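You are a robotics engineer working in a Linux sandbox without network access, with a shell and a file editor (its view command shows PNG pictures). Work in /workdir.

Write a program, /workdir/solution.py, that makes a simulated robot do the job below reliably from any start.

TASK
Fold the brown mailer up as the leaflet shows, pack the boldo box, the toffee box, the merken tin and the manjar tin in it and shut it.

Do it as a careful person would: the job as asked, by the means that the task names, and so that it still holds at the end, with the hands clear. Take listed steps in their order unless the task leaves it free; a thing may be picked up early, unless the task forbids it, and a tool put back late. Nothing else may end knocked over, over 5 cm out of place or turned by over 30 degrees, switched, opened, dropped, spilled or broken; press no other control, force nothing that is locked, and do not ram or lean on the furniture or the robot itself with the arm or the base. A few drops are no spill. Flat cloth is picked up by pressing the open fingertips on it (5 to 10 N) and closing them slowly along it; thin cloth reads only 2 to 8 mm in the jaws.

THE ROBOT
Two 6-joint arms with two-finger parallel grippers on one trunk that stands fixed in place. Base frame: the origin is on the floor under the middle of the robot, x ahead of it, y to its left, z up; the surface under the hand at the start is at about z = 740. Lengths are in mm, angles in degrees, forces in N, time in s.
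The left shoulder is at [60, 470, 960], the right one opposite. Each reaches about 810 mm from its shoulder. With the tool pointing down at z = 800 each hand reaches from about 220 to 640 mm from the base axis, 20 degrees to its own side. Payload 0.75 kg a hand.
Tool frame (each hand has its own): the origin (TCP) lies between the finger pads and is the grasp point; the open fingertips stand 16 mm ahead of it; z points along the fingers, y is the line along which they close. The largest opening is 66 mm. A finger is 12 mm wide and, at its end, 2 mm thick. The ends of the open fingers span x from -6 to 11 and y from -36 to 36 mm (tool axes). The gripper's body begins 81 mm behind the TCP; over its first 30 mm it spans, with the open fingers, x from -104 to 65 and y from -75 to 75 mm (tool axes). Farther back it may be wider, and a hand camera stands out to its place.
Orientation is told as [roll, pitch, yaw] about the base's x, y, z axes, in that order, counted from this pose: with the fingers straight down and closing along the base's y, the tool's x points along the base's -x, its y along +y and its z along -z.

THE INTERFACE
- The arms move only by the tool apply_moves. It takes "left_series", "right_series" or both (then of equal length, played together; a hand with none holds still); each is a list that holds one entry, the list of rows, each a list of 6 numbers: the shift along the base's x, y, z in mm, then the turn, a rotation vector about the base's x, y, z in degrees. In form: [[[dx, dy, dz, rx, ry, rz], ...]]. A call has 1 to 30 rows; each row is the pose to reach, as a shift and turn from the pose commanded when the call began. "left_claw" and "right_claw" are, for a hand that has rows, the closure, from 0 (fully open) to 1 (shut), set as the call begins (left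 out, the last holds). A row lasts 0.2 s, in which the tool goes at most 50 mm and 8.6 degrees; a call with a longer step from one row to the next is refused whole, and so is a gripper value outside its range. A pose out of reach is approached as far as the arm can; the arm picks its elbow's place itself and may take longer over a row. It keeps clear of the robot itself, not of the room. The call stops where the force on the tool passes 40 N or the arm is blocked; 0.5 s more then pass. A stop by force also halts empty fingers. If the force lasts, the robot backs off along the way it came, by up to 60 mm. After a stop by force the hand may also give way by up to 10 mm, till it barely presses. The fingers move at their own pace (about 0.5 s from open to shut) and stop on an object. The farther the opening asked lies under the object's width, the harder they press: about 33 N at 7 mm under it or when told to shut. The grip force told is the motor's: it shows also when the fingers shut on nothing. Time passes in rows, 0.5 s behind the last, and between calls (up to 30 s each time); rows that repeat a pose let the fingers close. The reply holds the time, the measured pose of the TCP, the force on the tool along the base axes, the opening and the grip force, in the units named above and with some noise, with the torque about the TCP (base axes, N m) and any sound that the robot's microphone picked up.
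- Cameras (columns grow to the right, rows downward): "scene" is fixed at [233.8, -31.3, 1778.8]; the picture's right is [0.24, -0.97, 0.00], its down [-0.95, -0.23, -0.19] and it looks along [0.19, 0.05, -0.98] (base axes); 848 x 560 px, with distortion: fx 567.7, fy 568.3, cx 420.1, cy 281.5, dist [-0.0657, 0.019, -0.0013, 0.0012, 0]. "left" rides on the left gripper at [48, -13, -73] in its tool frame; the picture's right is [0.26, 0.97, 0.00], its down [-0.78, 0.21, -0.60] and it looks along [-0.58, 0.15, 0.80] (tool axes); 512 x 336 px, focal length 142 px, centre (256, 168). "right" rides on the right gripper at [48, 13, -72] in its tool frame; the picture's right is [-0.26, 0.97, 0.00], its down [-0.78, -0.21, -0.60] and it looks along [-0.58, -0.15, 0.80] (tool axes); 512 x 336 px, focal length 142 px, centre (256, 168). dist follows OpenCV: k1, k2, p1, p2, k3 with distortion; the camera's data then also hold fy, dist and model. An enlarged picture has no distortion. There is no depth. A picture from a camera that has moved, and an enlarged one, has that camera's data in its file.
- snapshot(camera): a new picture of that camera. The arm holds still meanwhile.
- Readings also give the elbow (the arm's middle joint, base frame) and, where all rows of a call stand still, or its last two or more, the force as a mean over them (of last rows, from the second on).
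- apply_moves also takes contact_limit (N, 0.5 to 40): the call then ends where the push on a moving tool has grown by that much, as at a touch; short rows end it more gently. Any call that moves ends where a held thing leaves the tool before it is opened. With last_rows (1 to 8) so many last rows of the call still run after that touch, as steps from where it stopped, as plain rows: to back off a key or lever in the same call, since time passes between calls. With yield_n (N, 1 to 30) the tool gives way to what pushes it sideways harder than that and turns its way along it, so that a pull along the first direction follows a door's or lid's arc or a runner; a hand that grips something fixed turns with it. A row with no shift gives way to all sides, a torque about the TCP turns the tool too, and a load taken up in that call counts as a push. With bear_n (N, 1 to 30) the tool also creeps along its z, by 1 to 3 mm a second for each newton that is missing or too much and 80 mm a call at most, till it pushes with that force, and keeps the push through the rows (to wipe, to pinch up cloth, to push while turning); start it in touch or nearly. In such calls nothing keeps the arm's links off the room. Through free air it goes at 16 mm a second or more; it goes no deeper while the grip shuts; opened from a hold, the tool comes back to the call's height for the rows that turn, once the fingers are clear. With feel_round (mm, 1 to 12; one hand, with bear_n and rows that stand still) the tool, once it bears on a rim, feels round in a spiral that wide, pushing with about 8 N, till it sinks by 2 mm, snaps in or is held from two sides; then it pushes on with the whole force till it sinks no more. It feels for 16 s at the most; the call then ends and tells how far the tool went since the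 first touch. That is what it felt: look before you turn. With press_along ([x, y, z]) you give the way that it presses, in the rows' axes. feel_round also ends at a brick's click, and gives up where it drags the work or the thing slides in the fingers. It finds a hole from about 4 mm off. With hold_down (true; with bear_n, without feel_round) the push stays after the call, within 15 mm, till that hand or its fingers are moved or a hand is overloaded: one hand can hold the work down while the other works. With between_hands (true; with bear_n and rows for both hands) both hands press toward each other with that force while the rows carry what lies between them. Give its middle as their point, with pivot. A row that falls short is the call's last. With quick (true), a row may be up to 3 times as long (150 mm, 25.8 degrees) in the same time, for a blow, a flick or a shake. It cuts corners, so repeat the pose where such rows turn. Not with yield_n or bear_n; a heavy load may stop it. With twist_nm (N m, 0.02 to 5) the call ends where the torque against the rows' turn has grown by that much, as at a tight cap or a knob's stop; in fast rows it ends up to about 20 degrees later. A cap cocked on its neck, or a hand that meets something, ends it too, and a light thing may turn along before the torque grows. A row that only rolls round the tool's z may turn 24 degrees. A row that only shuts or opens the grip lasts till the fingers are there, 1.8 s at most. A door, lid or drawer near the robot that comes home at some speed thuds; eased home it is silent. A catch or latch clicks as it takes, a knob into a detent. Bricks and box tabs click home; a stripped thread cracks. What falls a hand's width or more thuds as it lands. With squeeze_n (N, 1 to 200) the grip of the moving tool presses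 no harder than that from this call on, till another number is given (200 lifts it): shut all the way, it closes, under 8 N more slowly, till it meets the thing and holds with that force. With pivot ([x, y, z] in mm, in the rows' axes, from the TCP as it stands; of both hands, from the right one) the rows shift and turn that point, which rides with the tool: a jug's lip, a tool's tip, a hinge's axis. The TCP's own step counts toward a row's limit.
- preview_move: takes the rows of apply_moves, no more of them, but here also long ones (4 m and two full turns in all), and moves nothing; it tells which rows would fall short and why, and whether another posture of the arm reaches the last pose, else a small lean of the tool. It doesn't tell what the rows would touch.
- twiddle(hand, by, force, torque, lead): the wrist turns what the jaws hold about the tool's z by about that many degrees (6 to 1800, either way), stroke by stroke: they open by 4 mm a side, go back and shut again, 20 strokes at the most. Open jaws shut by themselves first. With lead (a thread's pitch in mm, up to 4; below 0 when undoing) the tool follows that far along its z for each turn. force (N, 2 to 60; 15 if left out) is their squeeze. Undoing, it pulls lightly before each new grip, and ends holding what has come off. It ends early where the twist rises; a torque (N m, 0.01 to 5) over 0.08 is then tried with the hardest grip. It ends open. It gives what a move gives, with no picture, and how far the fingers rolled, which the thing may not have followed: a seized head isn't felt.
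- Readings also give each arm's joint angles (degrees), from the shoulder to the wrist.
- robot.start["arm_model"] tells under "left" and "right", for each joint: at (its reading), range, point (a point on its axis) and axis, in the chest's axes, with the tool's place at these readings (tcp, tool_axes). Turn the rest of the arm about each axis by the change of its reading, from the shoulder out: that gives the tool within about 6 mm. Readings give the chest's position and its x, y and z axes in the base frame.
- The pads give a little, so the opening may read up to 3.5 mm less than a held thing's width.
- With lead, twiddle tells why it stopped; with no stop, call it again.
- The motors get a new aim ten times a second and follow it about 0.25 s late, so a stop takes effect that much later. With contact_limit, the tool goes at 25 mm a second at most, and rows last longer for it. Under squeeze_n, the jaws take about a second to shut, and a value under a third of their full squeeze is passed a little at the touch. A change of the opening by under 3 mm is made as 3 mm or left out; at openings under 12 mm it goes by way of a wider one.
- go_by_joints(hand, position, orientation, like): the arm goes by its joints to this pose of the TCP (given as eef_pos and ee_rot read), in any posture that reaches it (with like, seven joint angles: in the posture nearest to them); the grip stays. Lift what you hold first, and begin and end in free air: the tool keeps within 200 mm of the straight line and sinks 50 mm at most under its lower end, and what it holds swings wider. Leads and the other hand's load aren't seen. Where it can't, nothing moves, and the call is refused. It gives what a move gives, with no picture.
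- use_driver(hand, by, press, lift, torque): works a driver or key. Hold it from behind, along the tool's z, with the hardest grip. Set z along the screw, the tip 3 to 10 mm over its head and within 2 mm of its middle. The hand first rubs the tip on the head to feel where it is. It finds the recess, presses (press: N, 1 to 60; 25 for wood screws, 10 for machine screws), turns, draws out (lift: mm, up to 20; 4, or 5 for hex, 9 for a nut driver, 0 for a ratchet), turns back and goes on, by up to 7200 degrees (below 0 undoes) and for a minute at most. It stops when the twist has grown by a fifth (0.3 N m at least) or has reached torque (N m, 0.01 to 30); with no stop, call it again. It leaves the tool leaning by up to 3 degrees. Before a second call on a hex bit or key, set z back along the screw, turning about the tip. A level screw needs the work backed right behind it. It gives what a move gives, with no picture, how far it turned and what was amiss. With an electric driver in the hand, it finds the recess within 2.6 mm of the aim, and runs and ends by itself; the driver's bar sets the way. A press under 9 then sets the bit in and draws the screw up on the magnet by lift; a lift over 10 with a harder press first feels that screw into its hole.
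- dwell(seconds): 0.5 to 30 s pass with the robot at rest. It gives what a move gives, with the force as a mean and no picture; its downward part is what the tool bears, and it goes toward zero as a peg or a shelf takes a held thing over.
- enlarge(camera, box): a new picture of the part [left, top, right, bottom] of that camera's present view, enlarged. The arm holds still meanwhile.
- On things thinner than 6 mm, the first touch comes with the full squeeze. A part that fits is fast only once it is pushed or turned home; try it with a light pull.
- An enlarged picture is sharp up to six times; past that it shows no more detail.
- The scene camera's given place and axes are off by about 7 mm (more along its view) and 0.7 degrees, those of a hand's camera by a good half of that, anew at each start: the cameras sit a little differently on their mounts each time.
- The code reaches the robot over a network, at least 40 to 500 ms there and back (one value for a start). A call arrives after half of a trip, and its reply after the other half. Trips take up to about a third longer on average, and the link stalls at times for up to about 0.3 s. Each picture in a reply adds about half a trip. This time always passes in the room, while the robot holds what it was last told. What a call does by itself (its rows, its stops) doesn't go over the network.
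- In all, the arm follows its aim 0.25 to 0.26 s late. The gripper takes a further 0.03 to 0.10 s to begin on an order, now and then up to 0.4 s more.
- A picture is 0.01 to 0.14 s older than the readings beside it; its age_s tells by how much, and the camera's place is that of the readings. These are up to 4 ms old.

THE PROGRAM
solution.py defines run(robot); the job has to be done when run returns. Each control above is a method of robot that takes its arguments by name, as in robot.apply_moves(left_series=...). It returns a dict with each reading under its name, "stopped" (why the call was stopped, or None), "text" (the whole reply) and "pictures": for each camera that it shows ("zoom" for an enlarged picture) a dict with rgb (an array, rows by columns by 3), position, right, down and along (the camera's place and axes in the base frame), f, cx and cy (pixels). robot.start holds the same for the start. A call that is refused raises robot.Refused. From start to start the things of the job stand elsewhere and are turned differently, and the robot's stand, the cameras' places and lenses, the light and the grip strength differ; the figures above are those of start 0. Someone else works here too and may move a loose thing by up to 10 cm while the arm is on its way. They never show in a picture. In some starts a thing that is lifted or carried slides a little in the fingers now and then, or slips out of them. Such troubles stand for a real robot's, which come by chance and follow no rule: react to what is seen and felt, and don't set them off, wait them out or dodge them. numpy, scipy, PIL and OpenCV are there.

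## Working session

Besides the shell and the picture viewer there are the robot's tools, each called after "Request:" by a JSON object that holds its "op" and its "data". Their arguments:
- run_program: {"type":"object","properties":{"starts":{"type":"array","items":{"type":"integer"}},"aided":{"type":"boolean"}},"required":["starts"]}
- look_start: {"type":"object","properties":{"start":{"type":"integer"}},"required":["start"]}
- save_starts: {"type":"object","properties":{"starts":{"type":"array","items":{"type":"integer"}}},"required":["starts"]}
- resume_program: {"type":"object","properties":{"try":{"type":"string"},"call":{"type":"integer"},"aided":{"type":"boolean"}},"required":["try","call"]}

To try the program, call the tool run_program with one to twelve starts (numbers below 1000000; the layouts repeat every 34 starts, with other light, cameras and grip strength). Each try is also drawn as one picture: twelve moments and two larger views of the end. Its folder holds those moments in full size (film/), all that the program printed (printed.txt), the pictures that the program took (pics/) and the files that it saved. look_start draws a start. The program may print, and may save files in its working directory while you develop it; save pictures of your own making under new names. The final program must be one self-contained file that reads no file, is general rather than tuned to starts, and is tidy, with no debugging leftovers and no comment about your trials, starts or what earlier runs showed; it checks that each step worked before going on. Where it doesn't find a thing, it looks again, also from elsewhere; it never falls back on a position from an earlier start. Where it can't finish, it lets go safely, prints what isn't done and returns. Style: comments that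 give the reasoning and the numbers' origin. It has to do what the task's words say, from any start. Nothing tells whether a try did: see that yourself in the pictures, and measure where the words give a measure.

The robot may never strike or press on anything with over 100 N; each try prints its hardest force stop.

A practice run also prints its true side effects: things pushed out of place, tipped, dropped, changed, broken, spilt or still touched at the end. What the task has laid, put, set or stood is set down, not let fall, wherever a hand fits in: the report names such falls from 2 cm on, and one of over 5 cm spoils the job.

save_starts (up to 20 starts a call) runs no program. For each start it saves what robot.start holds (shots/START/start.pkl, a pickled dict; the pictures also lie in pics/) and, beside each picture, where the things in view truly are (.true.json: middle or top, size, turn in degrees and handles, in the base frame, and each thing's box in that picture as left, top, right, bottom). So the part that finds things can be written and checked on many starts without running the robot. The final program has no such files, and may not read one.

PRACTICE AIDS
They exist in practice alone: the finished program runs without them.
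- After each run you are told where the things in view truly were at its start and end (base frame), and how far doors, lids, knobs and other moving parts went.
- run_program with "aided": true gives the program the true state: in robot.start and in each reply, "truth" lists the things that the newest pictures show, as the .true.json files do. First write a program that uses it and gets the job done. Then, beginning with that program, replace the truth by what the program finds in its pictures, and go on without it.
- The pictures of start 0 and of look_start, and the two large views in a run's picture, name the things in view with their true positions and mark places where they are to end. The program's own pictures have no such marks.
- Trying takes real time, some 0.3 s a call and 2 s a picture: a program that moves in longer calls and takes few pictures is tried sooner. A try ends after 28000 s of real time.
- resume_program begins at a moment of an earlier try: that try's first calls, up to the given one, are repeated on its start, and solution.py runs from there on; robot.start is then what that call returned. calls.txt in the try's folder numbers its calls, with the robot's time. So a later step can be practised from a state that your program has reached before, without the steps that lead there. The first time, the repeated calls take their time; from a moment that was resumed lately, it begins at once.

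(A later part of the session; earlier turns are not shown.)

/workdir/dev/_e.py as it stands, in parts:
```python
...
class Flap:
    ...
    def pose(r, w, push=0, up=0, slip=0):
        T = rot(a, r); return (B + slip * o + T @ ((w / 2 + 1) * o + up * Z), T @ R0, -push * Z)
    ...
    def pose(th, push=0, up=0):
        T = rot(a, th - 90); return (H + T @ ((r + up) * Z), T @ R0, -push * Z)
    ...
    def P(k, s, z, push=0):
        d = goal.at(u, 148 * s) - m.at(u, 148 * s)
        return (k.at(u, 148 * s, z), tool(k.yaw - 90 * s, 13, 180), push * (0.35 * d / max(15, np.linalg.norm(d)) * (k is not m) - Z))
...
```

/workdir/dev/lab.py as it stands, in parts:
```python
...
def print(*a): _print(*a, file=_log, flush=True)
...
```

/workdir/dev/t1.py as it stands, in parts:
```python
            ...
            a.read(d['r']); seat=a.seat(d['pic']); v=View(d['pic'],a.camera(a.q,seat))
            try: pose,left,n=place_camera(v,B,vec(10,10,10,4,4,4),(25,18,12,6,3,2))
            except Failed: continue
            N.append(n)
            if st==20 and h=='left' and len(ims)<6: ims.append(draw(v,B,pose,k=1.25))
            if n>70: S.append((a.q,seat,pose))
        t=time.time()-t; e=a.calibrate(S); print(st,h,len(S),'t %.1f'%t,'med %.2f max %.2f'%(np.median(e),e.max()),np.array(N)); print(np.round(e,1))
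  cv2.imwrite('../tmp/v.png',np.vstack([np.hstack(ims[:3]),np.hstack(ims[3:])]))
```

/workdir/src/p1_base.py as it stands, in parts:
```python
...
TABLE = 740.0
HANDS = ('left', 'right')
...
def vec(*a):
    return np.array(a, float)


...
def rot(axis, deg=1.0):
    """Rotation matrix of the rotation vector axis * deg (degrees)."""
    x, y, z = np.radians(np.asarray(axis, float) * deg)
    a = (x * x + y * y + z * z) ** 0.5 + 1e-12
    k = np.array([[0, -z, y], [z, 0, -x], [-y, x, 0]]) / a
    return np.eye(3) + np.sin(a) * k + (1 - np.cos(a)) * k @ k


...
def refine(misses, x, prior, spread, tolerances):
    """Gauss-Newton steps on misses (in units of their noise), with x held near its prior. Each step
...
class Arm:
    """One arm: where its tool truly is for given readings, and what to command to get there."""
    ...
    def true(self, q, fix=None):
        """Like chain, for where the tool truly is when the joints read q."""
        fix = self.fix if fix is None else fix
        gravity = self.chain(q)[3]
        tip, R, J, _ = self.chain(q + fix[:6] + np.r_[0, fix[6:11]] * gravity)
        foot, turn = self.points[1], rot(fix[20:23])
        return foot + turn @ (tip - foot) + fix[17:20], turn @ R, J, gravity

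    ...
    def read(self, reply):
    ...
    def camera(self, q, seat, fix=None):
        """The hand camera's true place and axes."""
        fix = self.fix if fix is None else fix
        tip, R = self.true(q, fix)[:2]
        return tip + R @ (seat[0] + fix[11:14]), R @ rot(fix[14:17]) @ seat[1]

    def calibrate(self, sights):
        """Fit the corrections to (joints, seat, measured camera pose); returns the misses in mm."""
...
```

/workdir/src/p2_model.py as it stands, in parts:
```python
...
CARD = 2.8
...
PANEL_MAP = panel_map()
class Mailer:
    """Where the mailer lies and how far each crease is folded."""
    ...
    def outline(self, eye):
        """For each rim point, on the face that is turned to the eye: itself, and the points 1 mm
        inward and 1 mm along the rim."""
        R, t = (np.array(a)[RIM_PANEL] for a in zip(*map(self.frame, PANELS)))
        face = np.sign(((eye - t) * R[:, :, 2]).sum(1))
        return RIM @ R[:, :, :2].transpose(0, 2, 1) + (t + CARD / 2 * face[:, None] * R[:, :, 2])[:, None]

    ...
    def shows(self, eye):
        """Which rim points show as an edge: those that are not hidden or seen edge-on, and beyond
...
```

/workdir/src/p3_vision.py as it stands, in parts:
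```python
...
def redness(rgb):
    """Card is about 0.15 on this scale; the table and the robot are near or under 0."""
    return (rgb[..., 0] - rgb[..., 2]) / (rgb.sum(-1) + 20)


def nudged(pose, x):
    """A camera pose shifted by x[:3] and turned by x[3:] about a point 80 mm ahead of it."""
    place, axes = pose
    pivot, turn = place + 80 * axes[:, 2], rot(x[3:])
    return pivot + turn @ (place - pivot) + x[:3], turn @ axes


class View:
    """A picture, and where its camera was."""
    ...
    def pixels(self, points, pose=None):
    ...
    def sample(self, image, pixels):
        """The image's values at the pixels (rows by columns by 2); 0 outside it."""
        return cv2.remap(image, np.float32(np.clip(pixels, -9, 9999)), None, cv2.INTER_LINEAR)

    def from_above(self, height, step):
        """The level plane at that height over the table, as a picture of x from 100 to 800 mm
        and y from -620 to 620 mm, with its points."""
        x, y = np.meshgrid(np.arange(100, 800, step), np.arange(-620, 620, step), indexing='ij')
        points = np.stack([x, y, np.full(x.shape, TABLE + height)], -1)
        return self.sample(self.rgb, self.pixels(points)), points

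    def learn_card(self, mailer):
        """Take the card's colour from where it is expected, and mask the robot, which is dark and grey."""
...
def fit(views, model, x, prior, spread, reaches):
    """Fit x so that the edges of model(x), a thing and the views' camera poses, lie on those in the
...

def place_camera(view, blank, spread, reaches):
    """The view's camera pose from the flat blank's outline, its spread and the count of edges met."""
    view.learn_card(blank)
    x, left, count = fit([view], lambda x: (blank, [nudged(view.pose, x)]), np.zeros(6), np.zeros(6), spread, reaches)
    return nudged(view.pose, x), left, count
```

View /workdir/tmp/v.png

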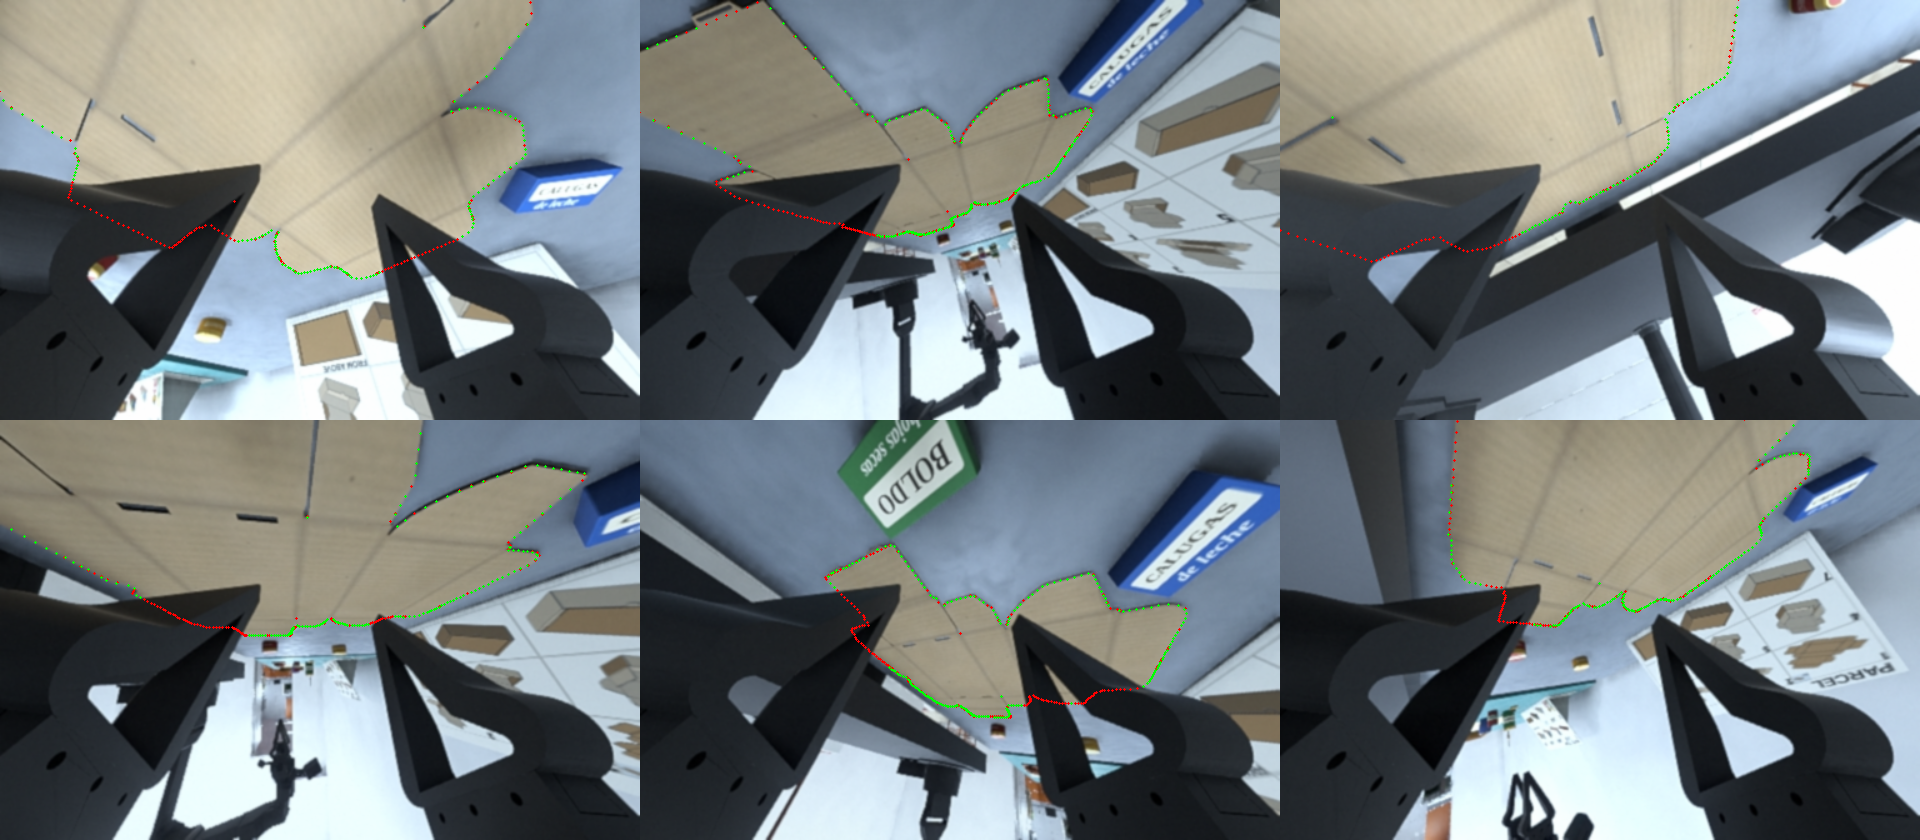

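```bash
cd /workdir; python3 - <<'E'
s=open('src/p3_vision.py').read()
s=s[:s.index('def place_camera')]+'''def place_camera(view, blank, doubt):
    """The view's camera pose from the flat blank's outline, the spread that is left of it and the
    count of edges met. A coarse search over turns of up to doubt degrees comes first."""
    view.learn_card(blank)
    points, inward, _ = blank.outline(view.pose[0])[blank.shows(view.pose[0])].transpose(1, 0, 2)
    band = np.array([points + k * (inward - points) for k in (12, 5, -5, -12)])
    card = np.float32(np.clip(redness(view.rgb) / redness(view.card), 0, 1) - 0.5) * view.free
    x = np.zeros(6)
    for size in (doubt, doubt / 3):
        tries = [x + np.r_[0, 0, 0, view.pose[1] @ vec(a, b, c) * size / 4]
                 for a in range(-4, 5) for b in range(-4, 5) for c in (-3, 0, 3)]
        x = max(tries, key=lambda x: vec(1, 1, -1, -1) @ view.sample(card, view.pixels(band, nudged(view.pose, x))).sum(1))
    x, left, count = fit([view], lambda x: (blank, [nudged(view.pose, x)]), x, np.zeros(6),
                         vec(10, 10, 10, 1, 1, 1) * np.r_[1, 1, 1, [doubt] * 3], (12, 8, 5, 3, 2))
    return nudged(view.pose, x), left, count


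def find_blank(view):
    """The flat blank in a view of the table, or None: its shape is tried at all places and turns
    on the reddish parts of the table's plane, then its outline is fitted."""
    rgb, points = view.from_above(CARD, 4)
    red = np.float32(redness(rgb) * (rgb.sum(2) > 120))
    shape = np.float32(PANEL_MAP[2::4, 2::4] >= 0)
    shape = shape - cv2.dilate(shape, np.ones((9, 9))) / 2       # card inside, none in a border round it
    image = cv2.copyMakeBorder(np.clip(red, 0.02, 0.14) - 0.08, 75, 75, 75, 75, cv2.BORDER_CONSTANT, value=0)
    best = (-np.inf,)
    for yaw in range(-180, 180, 3):
        turned = cv2.warpAffine(shape, cv2.getRotationMatrix2D((74.5, 74.5), yaw, 1), shape.shape)
        _, score, _, (column, row) = cv2.minMaxLoc(cv2.matchTemplate(image, turned, cv2.TM_CCORR)[:-1, :-1])
        best = max(best, (score, row, column, yaw))
    start = np.r_[points[best[1], best[2], :2], best[3]]
    view.learn_card(Mailer((*start[:2], TABLE), start[2]))
    x, _, count = fit([view], lambda x: (Mailer((*x[:2], TABLE), x[2]), [view.pose]), start, start, vec(20, 20, 5), (12, 8, 5, 3))
    return Mailer((*x[:2], TABLE), x[2]) if count > 90 else None
'''
open('src/p3_vision.py','w').write(s)
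E
cd dev; sed -i 's/place_camera(v,B,vec(10,10,10,4,4,4),(25,18,12,6,3,2))/place_camera(v,B,8)/; s/N.append(n)/N.append(n); L.append(left[:3].max())/; s/N=\[\]/N=[]; L=[]/; s/print(np.round(e,1))/print(np.round(e,1)); print(np.round(L,1))/' t1.py; timeout 300 python3 t1.py; cat > t2.py <<'E'
exec(open('t1.py').read().split("if __name__")[0])
import json
def truth(n):
    T=json.load(open(f'../shots/{n}/pics/000_scene.true.json')); T=T if isinstance(T,list) else T.get('things',T); return {t['name']:t for t in T}
if __name__=='__main__':
  for n in range(36):
    t=time.time(); v=View(start(n)['pictures']['scene']); m=find_blank(v); T=truth(n)['brown mailer']
    print(n, m and (np.round(m.origin[:2]-T['centre'][:2]), round(m.yaw-T['yaw']-90,1)), '%.1f'%(time.time()-t), end=' | ')
E
timeout 300 python3 t2.py
```

```text
20 left 24 t 3.3 med 0.94 max 3.08 [117 206  72 152 195 167 119 143 121 171 220  85 164 123 129 133 179 205 137 118 194 213 225 149]
[1.1 1.8 1.  1.3 1.2 0.9 0.6 0.6 0.7 1.  0.5 3.1 0.4 0.7 0.5 0.4 1.8 0.7 1.2 1.8 0.6 0.7 1.  1.4]
[0.6 0.3 3.3 0.3 0.4 1.7 1.4 0.9 1.  0.6 0.6 2.3 0.6 1.  0.8 0.5 0.7 0.5 2.3 1.4 0.6 0.4 0.7 1. ]
20 right 23 t 2.4 med 0.63 max 2.77 [125 172  65 133 141 155 109 137 138 143 122 179 134 171 103 169 101 149 129 138 167 125 159 192]
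[0.4 2.2 0.3 0.6 0.4 0.5 1.3 1.  0.5 1.  0.8 0.9 0.8 0.6 0.4 2.8 0.5 1.1 0.8 0.5 0.3 0.5 0.9]
[1.  1.2 1.1 0.5 0.5 0.7 0.8 1.3 1.  0.4 0.9 0.5 0.8 0.3 1.  0.4 1.2 0.4 0.6 0.8 0.5 0.6 0.3 0.8]
23 left 22 t 2.6 med 1.00 max 2.97 [115 197  48 121 170 166 119 133 107 168 205 107 144 102 106  44 180 215 123 108 194 198 233 120]
[0.9 0.7 0.9 1.4 1.3 1.1 0.5 0.9 1.4 1.6 0.6 1.2 2.5 1.2 0.9 0.8 3.  1.3 0.8 1.1 0.7 0.9]
[0.7 0.4 1.5 1.1 0.5 1.5 1.4 0.9 0.8 1.1 0.7 1.9 0.9 0.9 1.  1.9 0.9 0.6 1.9 0.7 0.7 0.7 0.8 1.6]
23 right 24 t 2.5 med 0.79 max 12.55 [125 162  83 149 119 155 109 129 132 119 119 156  88 154 128 156 132 116 141 154 139 118 168 197]
[ 0.7  2.5  0.5  0.6  2.   0.7  0.7  2.2  0.8  0.2  0.9  0.8 12.6  0.7  0.5  0.6  1.1  1.4  0.7  0.9  2.5  0.9  0.7  1.8]
[1.1 1.4 0.7 0.5 2.3 0.8 1.1 2.  1.2 0.6 1.2 0.6 2.  0.3 1.1 0.4 1.1 0.5 0.8 0.8 0.6 0.7 0.4 0.7]
14 left 23 t 2.6 med 1.38 max 18.13 [123 188  58  88 184 159 109 137 113 107 213  78 139 100 104  92 188 199 139  91 188 222 167 142]
[ 1.2  0.9 18.1  1.8  0.5  2.8  0.9  1.4 11.4  2.   7.9  0.5  1.8  0.6  1.4  1.4  0.7  1.3  4.   1.6  1.2  0.7  0.8]
[0.5 0.3 4.8 1.7 0.4 1.  1.3 1.  0.7 1.6 0.6 2.2 0.8 0.9 1.  1.8 0.7 0.5 2.  1.6 0.7 0.5 1.2 1. ]
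14 right 23 t 2.5 med 0.72 max 3.85 [121 176  70 162 142 185 130 143 148 151 125 189  97 146 126 178 136 129 145 169 149 145 189 198]
[0.6 2.1 0.6 0.7 0.9 0.5 1.8 0.5 0.5 2.  1.1 3.9 1.1 0.7 0.5 0.6 0.5 0.8 0.6 0.9 0.4 0.8 1.1]
[1.  0.8 1.  0.8 1.6 0.6 0.7 1.4 1.1 0.5 1.4 0.6 3.9 0.7 0.8 0.4 0.8 0.5 0.6 0.6 0.6 0.6 0.3 1. ]
0 None 0.3 | 1 None 0.3 | 2 (array([-3., -8.]), np.float64(0.1)) 0.3 | 3 (array([ 1., -6.]), np.float64(-0.3)) 0.3 | 4 (array([11., -5.]), np.float64(-0.3)) 0.3 | 5 (array([ 1., -7.]), np.float64(0.1)) 0.3 | 6 None 0.3 | 7 None 0.3 | 8 None 0.2 | 9 None 0.3 | 10 (array([ 3., 11.]), np.float64(-0.1)) 0.2 | 11 (array([6., 5.]), np.float64(-0.1)) 0.2 | 12 (array([-3., -1.]), np.float64(0.7)) 0.3 | 13 (array([15., -6.]), np.float64(0.7)) 0.2 | 14 (array([  3., -10.]), np.float64(-0.7)) 0.3 | 15 (array([  6., -12.]), np.float64(0.5)) 0.3 | 16 None 0.2 | 17 (array([  1., -11.]), np.float64(0.7)) 0.3 | 18 None 0.2 | 19 None 0.3 | 20 (array([ -3., -21.]), np.float64(0.3)) 0.2 | 21 (array([ 3., 13.]), np.float64(0.7)) 0.3 | 22 (array([-12., -10.]), np.float64(0.2)) 0.2 | 23 (array([-5.,  4.]), np.float64(-1.1)) 0.2 | 24 (array([ 7., -2.]), np.float64(0.6)) 0.2 | 25 (array([  2., -17.]), np.float64(-0.4)) 0.3 | 26 (array([-12.,   8.]), np.float64(0.4)) 0.2 | 27 (array([ -8., -10.]), np.float64(-1.1)) 0.2 | 28 (array([1., 2.]), np.float64(-0.1)) 0.2 | 29 (array([-0., -6.]), np.float64(0.3)) 0.3 | 30 None 0.3 | 31 (array([ 5., -6.]), np.float64(0.1)) 0.3 | 32 (array([ -9., -10.]), np.float64(0.5)) 0.3 | 33 (array([-16.,  -6.]), np.float64(0.5)) 0.3 | 34 (array([6., 1.]), np.float64(0.0)) 0.3 | 35 (array([-1.,  1.]), np.float64(0.9)) 0.3 | 
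```

```bash
cd /workdir; sed -i 's/vec(10, 10, 10, 1, 1, 1) \* np.r_\[1, 1, 1, \[doubt\] \* 3\], (12, 8, 5, 3, 2))/doubt * vec(1.5, 1.5, 1.5, 0.6, 0.6, 0.6), (12, 8, 5, 3, 2))/' src/p3_vision.py; cd dev; cat > t3.py <<'E'
exec(open('t2.py').read().split("if __name__=='__main__':\n  for n")[0])
rng=np.random.default_rng(0); fix=pickle.load(open('fix.pkl','rb'))
for st in (20,23,14):
    am,T,data=pickle.load(open(f'../runs/009_start{st}/data.pkl','rb'))
    m=T['brown mailer']; d=np.array(T['left inner wall']['centre'])-T['right inner wall']['centre']; yaw=np.degrees(np.arctan2(-d[0],d[1]))
    B=Mailer([*m['centre'][:2],740],yaw)
    for h in HANDS:
      D=[d for d in data if d['h']==h and d['pic'] is not None]
      for N in (4,10,24):
        a=Arm(h,start(st)); Q=[]
        for d in D: a.read(d['r']); Q.append((a.q,a.seat(d['pic']),d['pic']))
        sel=[Q[i] for i in rng.permutation(len(Q))[:N]]
        for doubt in (8,2):
            S=[]
            for q,seat,p in sel:
                pose,left,n=place_camera(View(p,a.camera(q,seat)),B,doubt)
                if n>90: S.append((q,seat,pose))
            e=a.calibrate(S)
        d=np.array([np.linalg.norm(a.true(q)[0]-a.true(q,np.array(fix[st][h]))[0]) for q,_,_ in Q])
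        print(st,h,N,len(S),'med %.2f max %.2f'%(np.median(e),e.max()),'vs old: med %.1f max %.1f'%(np.median(d),d.max()))
E
timeout 400 python3 t3.py; sed -i 's/return Mailer((\*x\[:2\], TABLE), x\[2\]) if count > 90 else None/return Mailer((*x[:2], TABLE), x[2]) if count > 60 else None/' ../src/p3_vision.py; timeout 300 python3 t2.py | tr '|' '\n' | grep None
```

```text
20 left 4 4 med 0.51 max 1.40 vs old: med 2.1 max 3.3
20 left 10 8 med 0.74 max 1.29 vs old: med 1.8 max 2.4
20 left 24 22 med 0.76 max 1.73 vs old: med 0.4 max 0.6
20 right 4 4 med 0.58 max 1.03 vs old: med 1.9 max 2.2
20 right 10 9 med 0.67 max 1.42 vs old: med 1.0 max 1.2
20 right 24 23 med 0.67 max 1.78 vs old: med 0.4 max 0.5
23 left 4 3 med 0.28 max 0.47 vs old: med 2.9 max 5.4
23 left 10 10 med 1.02 max 1.99 vs old: med 1.2 max 2.1
23 left 24 22 med 0.90 max 2.58 vs old: med 0.3 max 0.5
23 right 4 4 med 0.46 max 0.71 vs old: med 1.1 max 1.7
23 right 10 9 med 0.74 max 2.10 vs old: med 0.4 max 1.4
23 right 24 23 med 0.73 max 2.38 vs old: med 0.7 max 1.0
14 left 4 4 med 0.32 max 0.44 vs old: med 0.8 max 1.0
14 left 10 10 med 0.75 max 1.22 vs old: med 0.7 max 1.0
14 left 24 22 med 0.85 max 1.43 vs old: med 0.2 max 0.4
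14 right 4 4 med 0.25 max 0.34 vs old: med 1.9 max 3.2
14 right 10 9 med 0.70 max 1.58 vs old: med 0.5 max 0.8
14 right 24 23 med 0.56 max 1.91 vs old: med 0.3 max 0.4
 8 None 0.3 
```

```bash
cd /workdir/dev; cat > t4.py <<'E'
exec(open('t2.py').read().split("if __name__=='__main__':\n  for n")[0])
rows=[]
for name in ('boldo box','toffee box','merken tin','manjar tin'):
    ims=[]
    for n in range(36):
        T=truth(n).get(name)
        if not T: continue
        v=View(start(n)['pictures']['scene']); g=np.arange(-60,60,1.1); x,y=np.meshgrid(g,g,indexing='ij'); P=np.stack([x+T['centre'][0],y+T['centre'][1],0*x+765],-1)
        ims.append(np.uint8(v.sample(v.rgb,v.pixels(P))[::-1,::-1,::-1]))
    ims=(ims+[ims[0]*0]*36)[:36]; rows+=[np.hstack(ims[:18]),np.hstack(ims[18:])]
cv2.imwrite('../tmp/v.png',np.vstack(rows))
print(truth(3)['boldo box'],truth(3)['merken tin'])
E
timeout 100 python3 t4.py
```

```text
{'name': 'boldo box', 'centre': [537.0, 434.0, 755.0], 'size': [70.0, 42.0, 30.0], 'yaw': 104.0, 'tilt': 0, 'foot_top_z': [740.0, 770.0], 'box': [368, 92, 405, 127]} {'name': 'merken tin', 'centre': [555.0, -187.0, 755.0], 'size': [42.0, 42.0, 30.0], 'yaw': 100.0, 'tilt': 0, 'foot_top_z': [740.0, 770.0], 'box': [614, 270, 640, 293]}
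```

View /workdir/tmp/v.png

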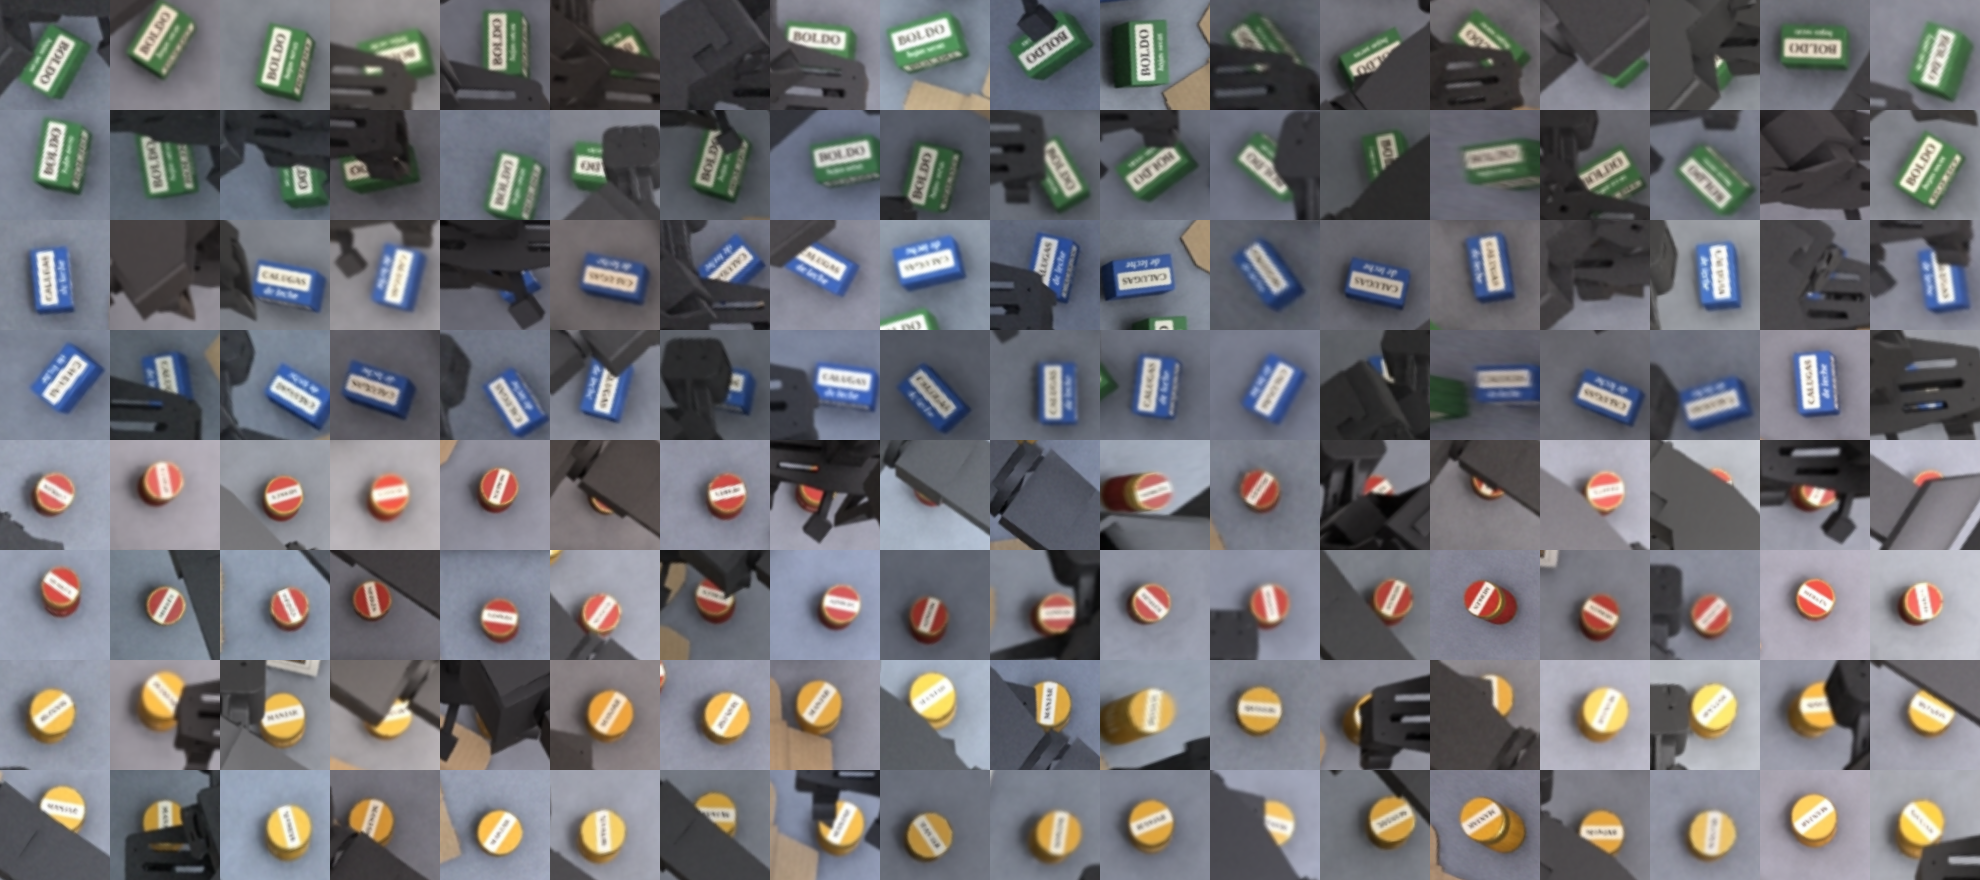

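```bash
cd /workdir/dev; cat > t5.py <<'E'
exec(open('t2.py').read().split("if __name__=='__main__':\n  for n")[0])
im=np.full((700,900,3),255,np.uint8); col={'boldo box':(0,160,0),'toffee box':(255,0,0),'merken tin':(0,0,255),'manjar tin':(0,200,255),'brown mailer':(40,80,120)}
for n in range(36):
    v=View(start(n)['pictures']['scene']); rgb,P=v.from_above(0,4); c=rgb[(P[...,0]>250)&(P[...,0]<600)&(np.abs(P[...,1])<450)]; c=c[c.sum(1)>150]
    r=redness(c); c=c[(c.sum(1)>np.percentile(c.sum(1),35))&(r<0.07)]; tab=np.median(c,0)
    if n<8: print(tab)
    for name in col:
        T=truth(n).get(name)
        if not T: continue
        g=np.arange(-18,18,2.5); x,y=np.meshgrid(g,g,indexing='ij'); P=np.stack([x+T['centre'][0],y+T['centre'][1],0*x+765],-1)
        c=v.sample(v.rgb,v.pixels(P)).reshape(-1,3); c=c[c.sum(1)>0.5*tab.sum()]/tab; c/=c.sum(1,keepdims=True)
        for p in c: cv2.circle(im,(int(450+1000*(p[0]-p[2])),int(350-1500*(p[1]-(p[0]+p[2])/2))),1,col[name],-1)
for k in range(-4,5): cv2.line(im,(450+100*k,0),(450+100*k,700),(200,200,200)); cv2.line(im,(0,350+150*k),(900,350+150*k),(200,200,200))
cv2.imwrite('../tmp/v.png',im)
E
timeout 100 python3 t5.py
```

```text
[155.09 161.08 176.09]
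[159.65 154.53 161.62]
[149.67 152.92 160.59]
[180.15 175.72 178.55]
[118.79 118.73 129.79]
[138.13 130.34 132.58]
[145.25 147.57 163.03]
[153.29 153.52 167.23]
```

View /workdir/tmp/v.png

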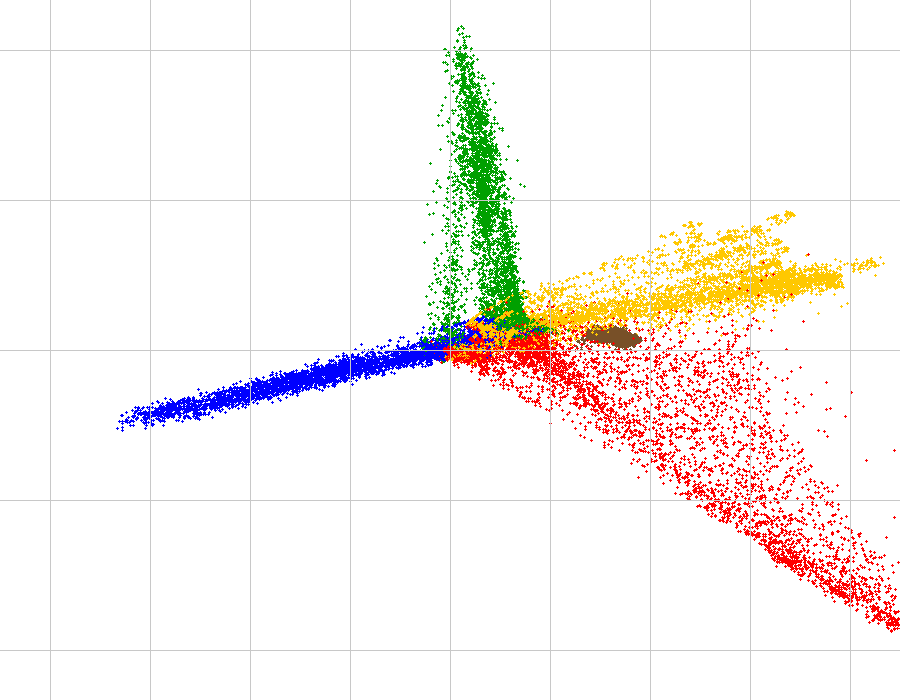

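```bash
cd /workdir; cat >> src/p2_model.py <<'E'


# ---------------------------------------------------------------- the goods

# Length, width and height; the tins are round.
GOODS = {'toffee box': (66, 40, 22), 'boldo box': (70, 42, 30), 'manjar tin': (50, 50, 30), 'merken tin': (42, 42, 30)}


class Good:
    """A box or tin: its middle, the way its length points, and which of its three sizes
    now are its length, width and height (it may have tumbled)."""

    def __init__(self, name, centre, yaw, order=(0, 1, 2)):
        self.name, self.centre, self.yaw, self.order = name, np.array(centre, float), yaw, order
        self.length, self.width, self.height = (GOODS[name][k] for k in order)
        self.round = 'tin' in name and order[2] == 2

    def shape(self):
        """Points that span it, from its middle and in its own axes."""
        if 'tin' in self.name:
            points = [(np.cos(a), np.sin(a), z) for a in np.radians(np.arange(0, 360, 15)) for z in (-1, 1)]
        else:
            points = [(x, y, z) for x in (-1, 1) for y in (-1, 1) for z in (-1, 1)]
        return (np.array(points) * GOODS[self.name] / 2)[:, self.order]

    def points(self):
        return self.centre + self.shape() @ rot(Z, self.yaw).T
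E
cat >> src/p3_vision.py <<'E'


def coloured_patches(view, name, card):
    """The pixels of each patch that has the good's colour. The card's colour in the same camera
    takes the cast out; 1.23, 1.02, 0.75 is the card against the grey table."""
    rgb = view.rgb / card * (1.23, 1.02, 0.75)
    r, g, b = (rgb / (rgb.sum(2, keepdims=True) + 0.12)).transpose(2, 0, 1)
    warm, green = r - b, g - (r + b) / 2
    red, yellow = (warm > 0.12) & (green < -0.045), (warm > 0.215) & (green > 0.02)
    own = {'toffee box': warm < -0.11, 'boldo box': (green > 0.055) & (warm < 0.12), 'manjar tin': yellow, 'merken tin': red}[name]
    mask = red | yellow | (warm > 0.25) if 'tin' in name else own      # the red tin has a golden rim
    mask = cv2.morphologyEx(np.uint8(mask), cv2.MORPH_OPEN, np.ones((2, 2)))
    gap = 2 * int(view.focal[0] / (view.pose[0][2] - TABLE) * 6) + 1      # a white label parts the colour
    count, labels, sizes, _ = cv2.connectedComponentsWithStats(cv2.dilate(mask, np.ones((gap, gap))))
    for label in np.argsort(-sizes[1:, 4])[:12] + 1:
        patch = (labels == label) & (mask > 0)
        if patch.sum() > 40 and own[patch].mean() > 0.3 and (name != 'manjar tin' or red[patch].mean() < 0.15):
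            yield cv2.convexHull(cv2.findNonZero(np.uint8(patch)))[:, 0] - 0.5


def outline_misses(view, points, patch):
    """By how many pixels the points' picture reaches farther than the patch, in 24 directions."""
    angles = np.radians(np.arange(0, 360, 15))
    directions = np.array([np.cos(angles), np.sin(angles)])
    return (view.pixels(points) @ directions).max(0) - (patch @ directions).max(0)


def find_good(view, name, card, floor=0.0):
    """The good whose outline best fits a patch of its colour, lying that high over the table, and its
    mean miss in mm (5 at most)."""
    best = (None, 5.0)
    place, axes = view.pose
    for patch in coloured_patches(view, name, card):
        ray = axes @ np.r_[((patch.min(0) + patch.max(0)) / 2 - view.centre) / view.focal, 1]
        depth = (TABLE + floor + 15 - place[2]) / min(ray[2], -1e-3)
        spot, noise = (place + depth * ray)[:2], view.focal[0] / depth
        if not (150 < spot[0] < 800 and abs(spot[1]) < 600):
            continue
        for order in ((0, 1, 2), (0, 2, 1)):
            def good(x):
                return Good(name, (*x[:2], TABLE + floor + GOODS[name][order[2]] / 2), x[2], order)

            def misses(x):
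                return outline_misses(view, good(x).points(), patch) / noise

            x = min((np.r_[spot, yaw] for yaw in range(0, 180, 15)), key=lambda x: np.abs(misses(x)).sum())
            x = refine(misses, x, x, vec(30, 30, 20), (10, 5, 2, 1.5))[0]
            miss = np.abs(misses(x)).clip(0, 8).mean() + 0.5 * (order[2] != 2)       # tumbling is the rarer case
            best = min(best, (good(x), miss), key=lambda found: found[1])
    return best
E
cd dev; cat > t6.py <<'E'
exec(open('t2.py').read().split("if __name__=='__main__':\n  for n")[0])
np.set_printoptions(precision=0)
for n in range(36):
    v=View(start(n)['pictures']['scene']); m=find_blank(v); T=truth(n); t=time.time()
    if m is None: continue
    off=m.origin[:2]-T['brown mailer']['centre'][:2]; o=[]
    for name in GOODS:
        g,miss=find_good(v,name,v.card)
        o.append('   -   ' if g is None else f"{miss:.1f}:{np.linalg.norm(g.centre[:2]-off-T[name]['centre'][:2]):.0f}"+(f"/{(g.yaw-T[name]['yaw']+90)%180-90:.0f}" if 'box' in name else '')+'T'*(g.order[2]!=2))
    print(n,*o,'%.1fs'%(time.time()-t),end=' |' if n%2==0 else '\n')
fix=pickle.load(open('fix.pkl','rb'))
for st in (20,23,14):
    am,T,data=pickle.load(open(f'../runs/009_start{st}/data.pkl','rb')); B=Mailer([*T['brown mailer']['centre'][:2],740],T['brown mailer']['yaw']+90); o=[]
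    for d in data:
        if d['pic'] is None: continue
        a=Arm(d['h'],start(st)); a.fix=np.array(fix[st][d['h']]); a.read(d['r']); v=View(d['pic'],a.camera(a.q,a.seat(d['pic']))); v.learn_card(B)
        for name in GOODS:
            g,miss=find_good(v,name,v.card)
            if g is not None and miss<2.5: o.append(f"{name[:3]}{miss:.1f}:{np.linalg.norm(g.centre[:2]-T[name]['centre'][:2]):.0f}"+(f"/{(g.yaw-T[name]['yaw']+90)%180-90:.0f}" if 'box' in name else '')+'T'*(g.order[2]!=2))
    print(st,*sorted(o))
E
timeout 300 python3 t6.py
```

```text
0 1.4:3/1 1.3:7/-1 2.1:2 2.6:2 0.2s |1    -    1.6:5/1 3.1:3T 2.8:6T 0.2s
2 1.9:3/-1 1.5:1/1 2.5:1 1.8:2 0.1s |3 2.0:9/-3T 3.9:9/-2T    -    2.3:1 0.2s
4    -    4.4:7/-3T    -    2.0:4 0.1s |5 1.7:1/-0    -    2.2:1    -    0.2s
6 4.1:14/-28T    -    2.1:11 1.6:11 0.2s |7 2.8:1/-1 4.3:13/-13T 1.6:1 3.8:5T 0.2s
9 3.4:12/8T 1.1:3/-1 3.3:9T    -    0.1s
10 1.7:2/0 1.7:4/2T 3.1:3 2.4:6T 0.2s |11 2.2:2/-1    -       -    2.4:1 0.2s
12 1.6:4/0 4.1:11/17T    -       -    0.2s |13 1.6:3/1 3.3:3/5    -       -    0.2s
14    -       -    3.6:4T    -    0.2s |15 1.9:2/-0    -    3.5:4    -    0.2s
16 3.8:877/33 1.3:5/-1 3.3:4 3.5:5T 0.2s |17 3.7:14/3T 2.1:9/-2T    -       -    0.2s
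18 1.4:5/1 1.6:3/0    -    1.4:3 0.2s |19 4.5:7/-7T 2.5:2/2 4.6:1    -    0.2s
20 2.4:6/0    -    2.7:5 2.6:3 0.2s |21 1.6:3/-0 3.3:9/1T 3.4:2 3.0:2 0.2s
22 2.7:9/0 2.1:17/-1T    -    2.2:5 0.2s |23 3.0:5/-1    -    3.2:7 3.6:5 0.2s
24    -    2.1:7/-3T    -    2.5:1 0.2s |25 2.2:8/3T 2.3:10/4T 3.7:10T 2.5:3 0.2s
26 1.4:2/-1 2.0:6/2T    -    1.7:4 0.2s |27 1.5:2/-1 3.3:4/-0 2.8:5 1.6:6 0.2s
28 1.6:1/5 2.5:6/-2T 2.4:2 3.3:2 0.2s |29 1.7:2/-0    -       -    2.8:1 0.2s
30    -       -    1.8:4 2.4:5 0.2s |31 2.2:8/-3 2.4:12/-5 2.0:5 1.6:5 0.2s
32 1.9:4/3 2.9:9/1T 4.8:1 1.8:3 0.2s |33 1.6:2/-0 1.8:3/-2    -       -    0.2s
34 1.7:1/1    -       -    2.1:3 0.2s |35    -    1.4:8/2T 3.0:5T 2.6:2 0.2s
20 bol1.3:2/6 bol1.5:3/1 bol1.7:6/4 bol2.2:2/12 mer2.2:2 tof1.6:2/-7 tof1.6:3/-0 tof1.6:4/5 tof1.8:2/-4 tof2.0:3/2 tof2.2:1/-6 tof2.3:1/-7 tof2.3:3/2
23 bol1.8:4/1 bol2.1:7/-8 bol2.2:1/-10 bol2.2:7/6 bol2.3:14/-14 mer1.4:3 tof1.6:2/4 tof2.1:3/71
14 bol1.2:1/5 bol1.5:9/12 bol1.6:5/16 bol2.3:2/13 mer1.2:1 mer2.2:2 tof1.6:1/-6 tof1.9:3/-4 tof2.0:3/-5 tof2.1:2/-0
```

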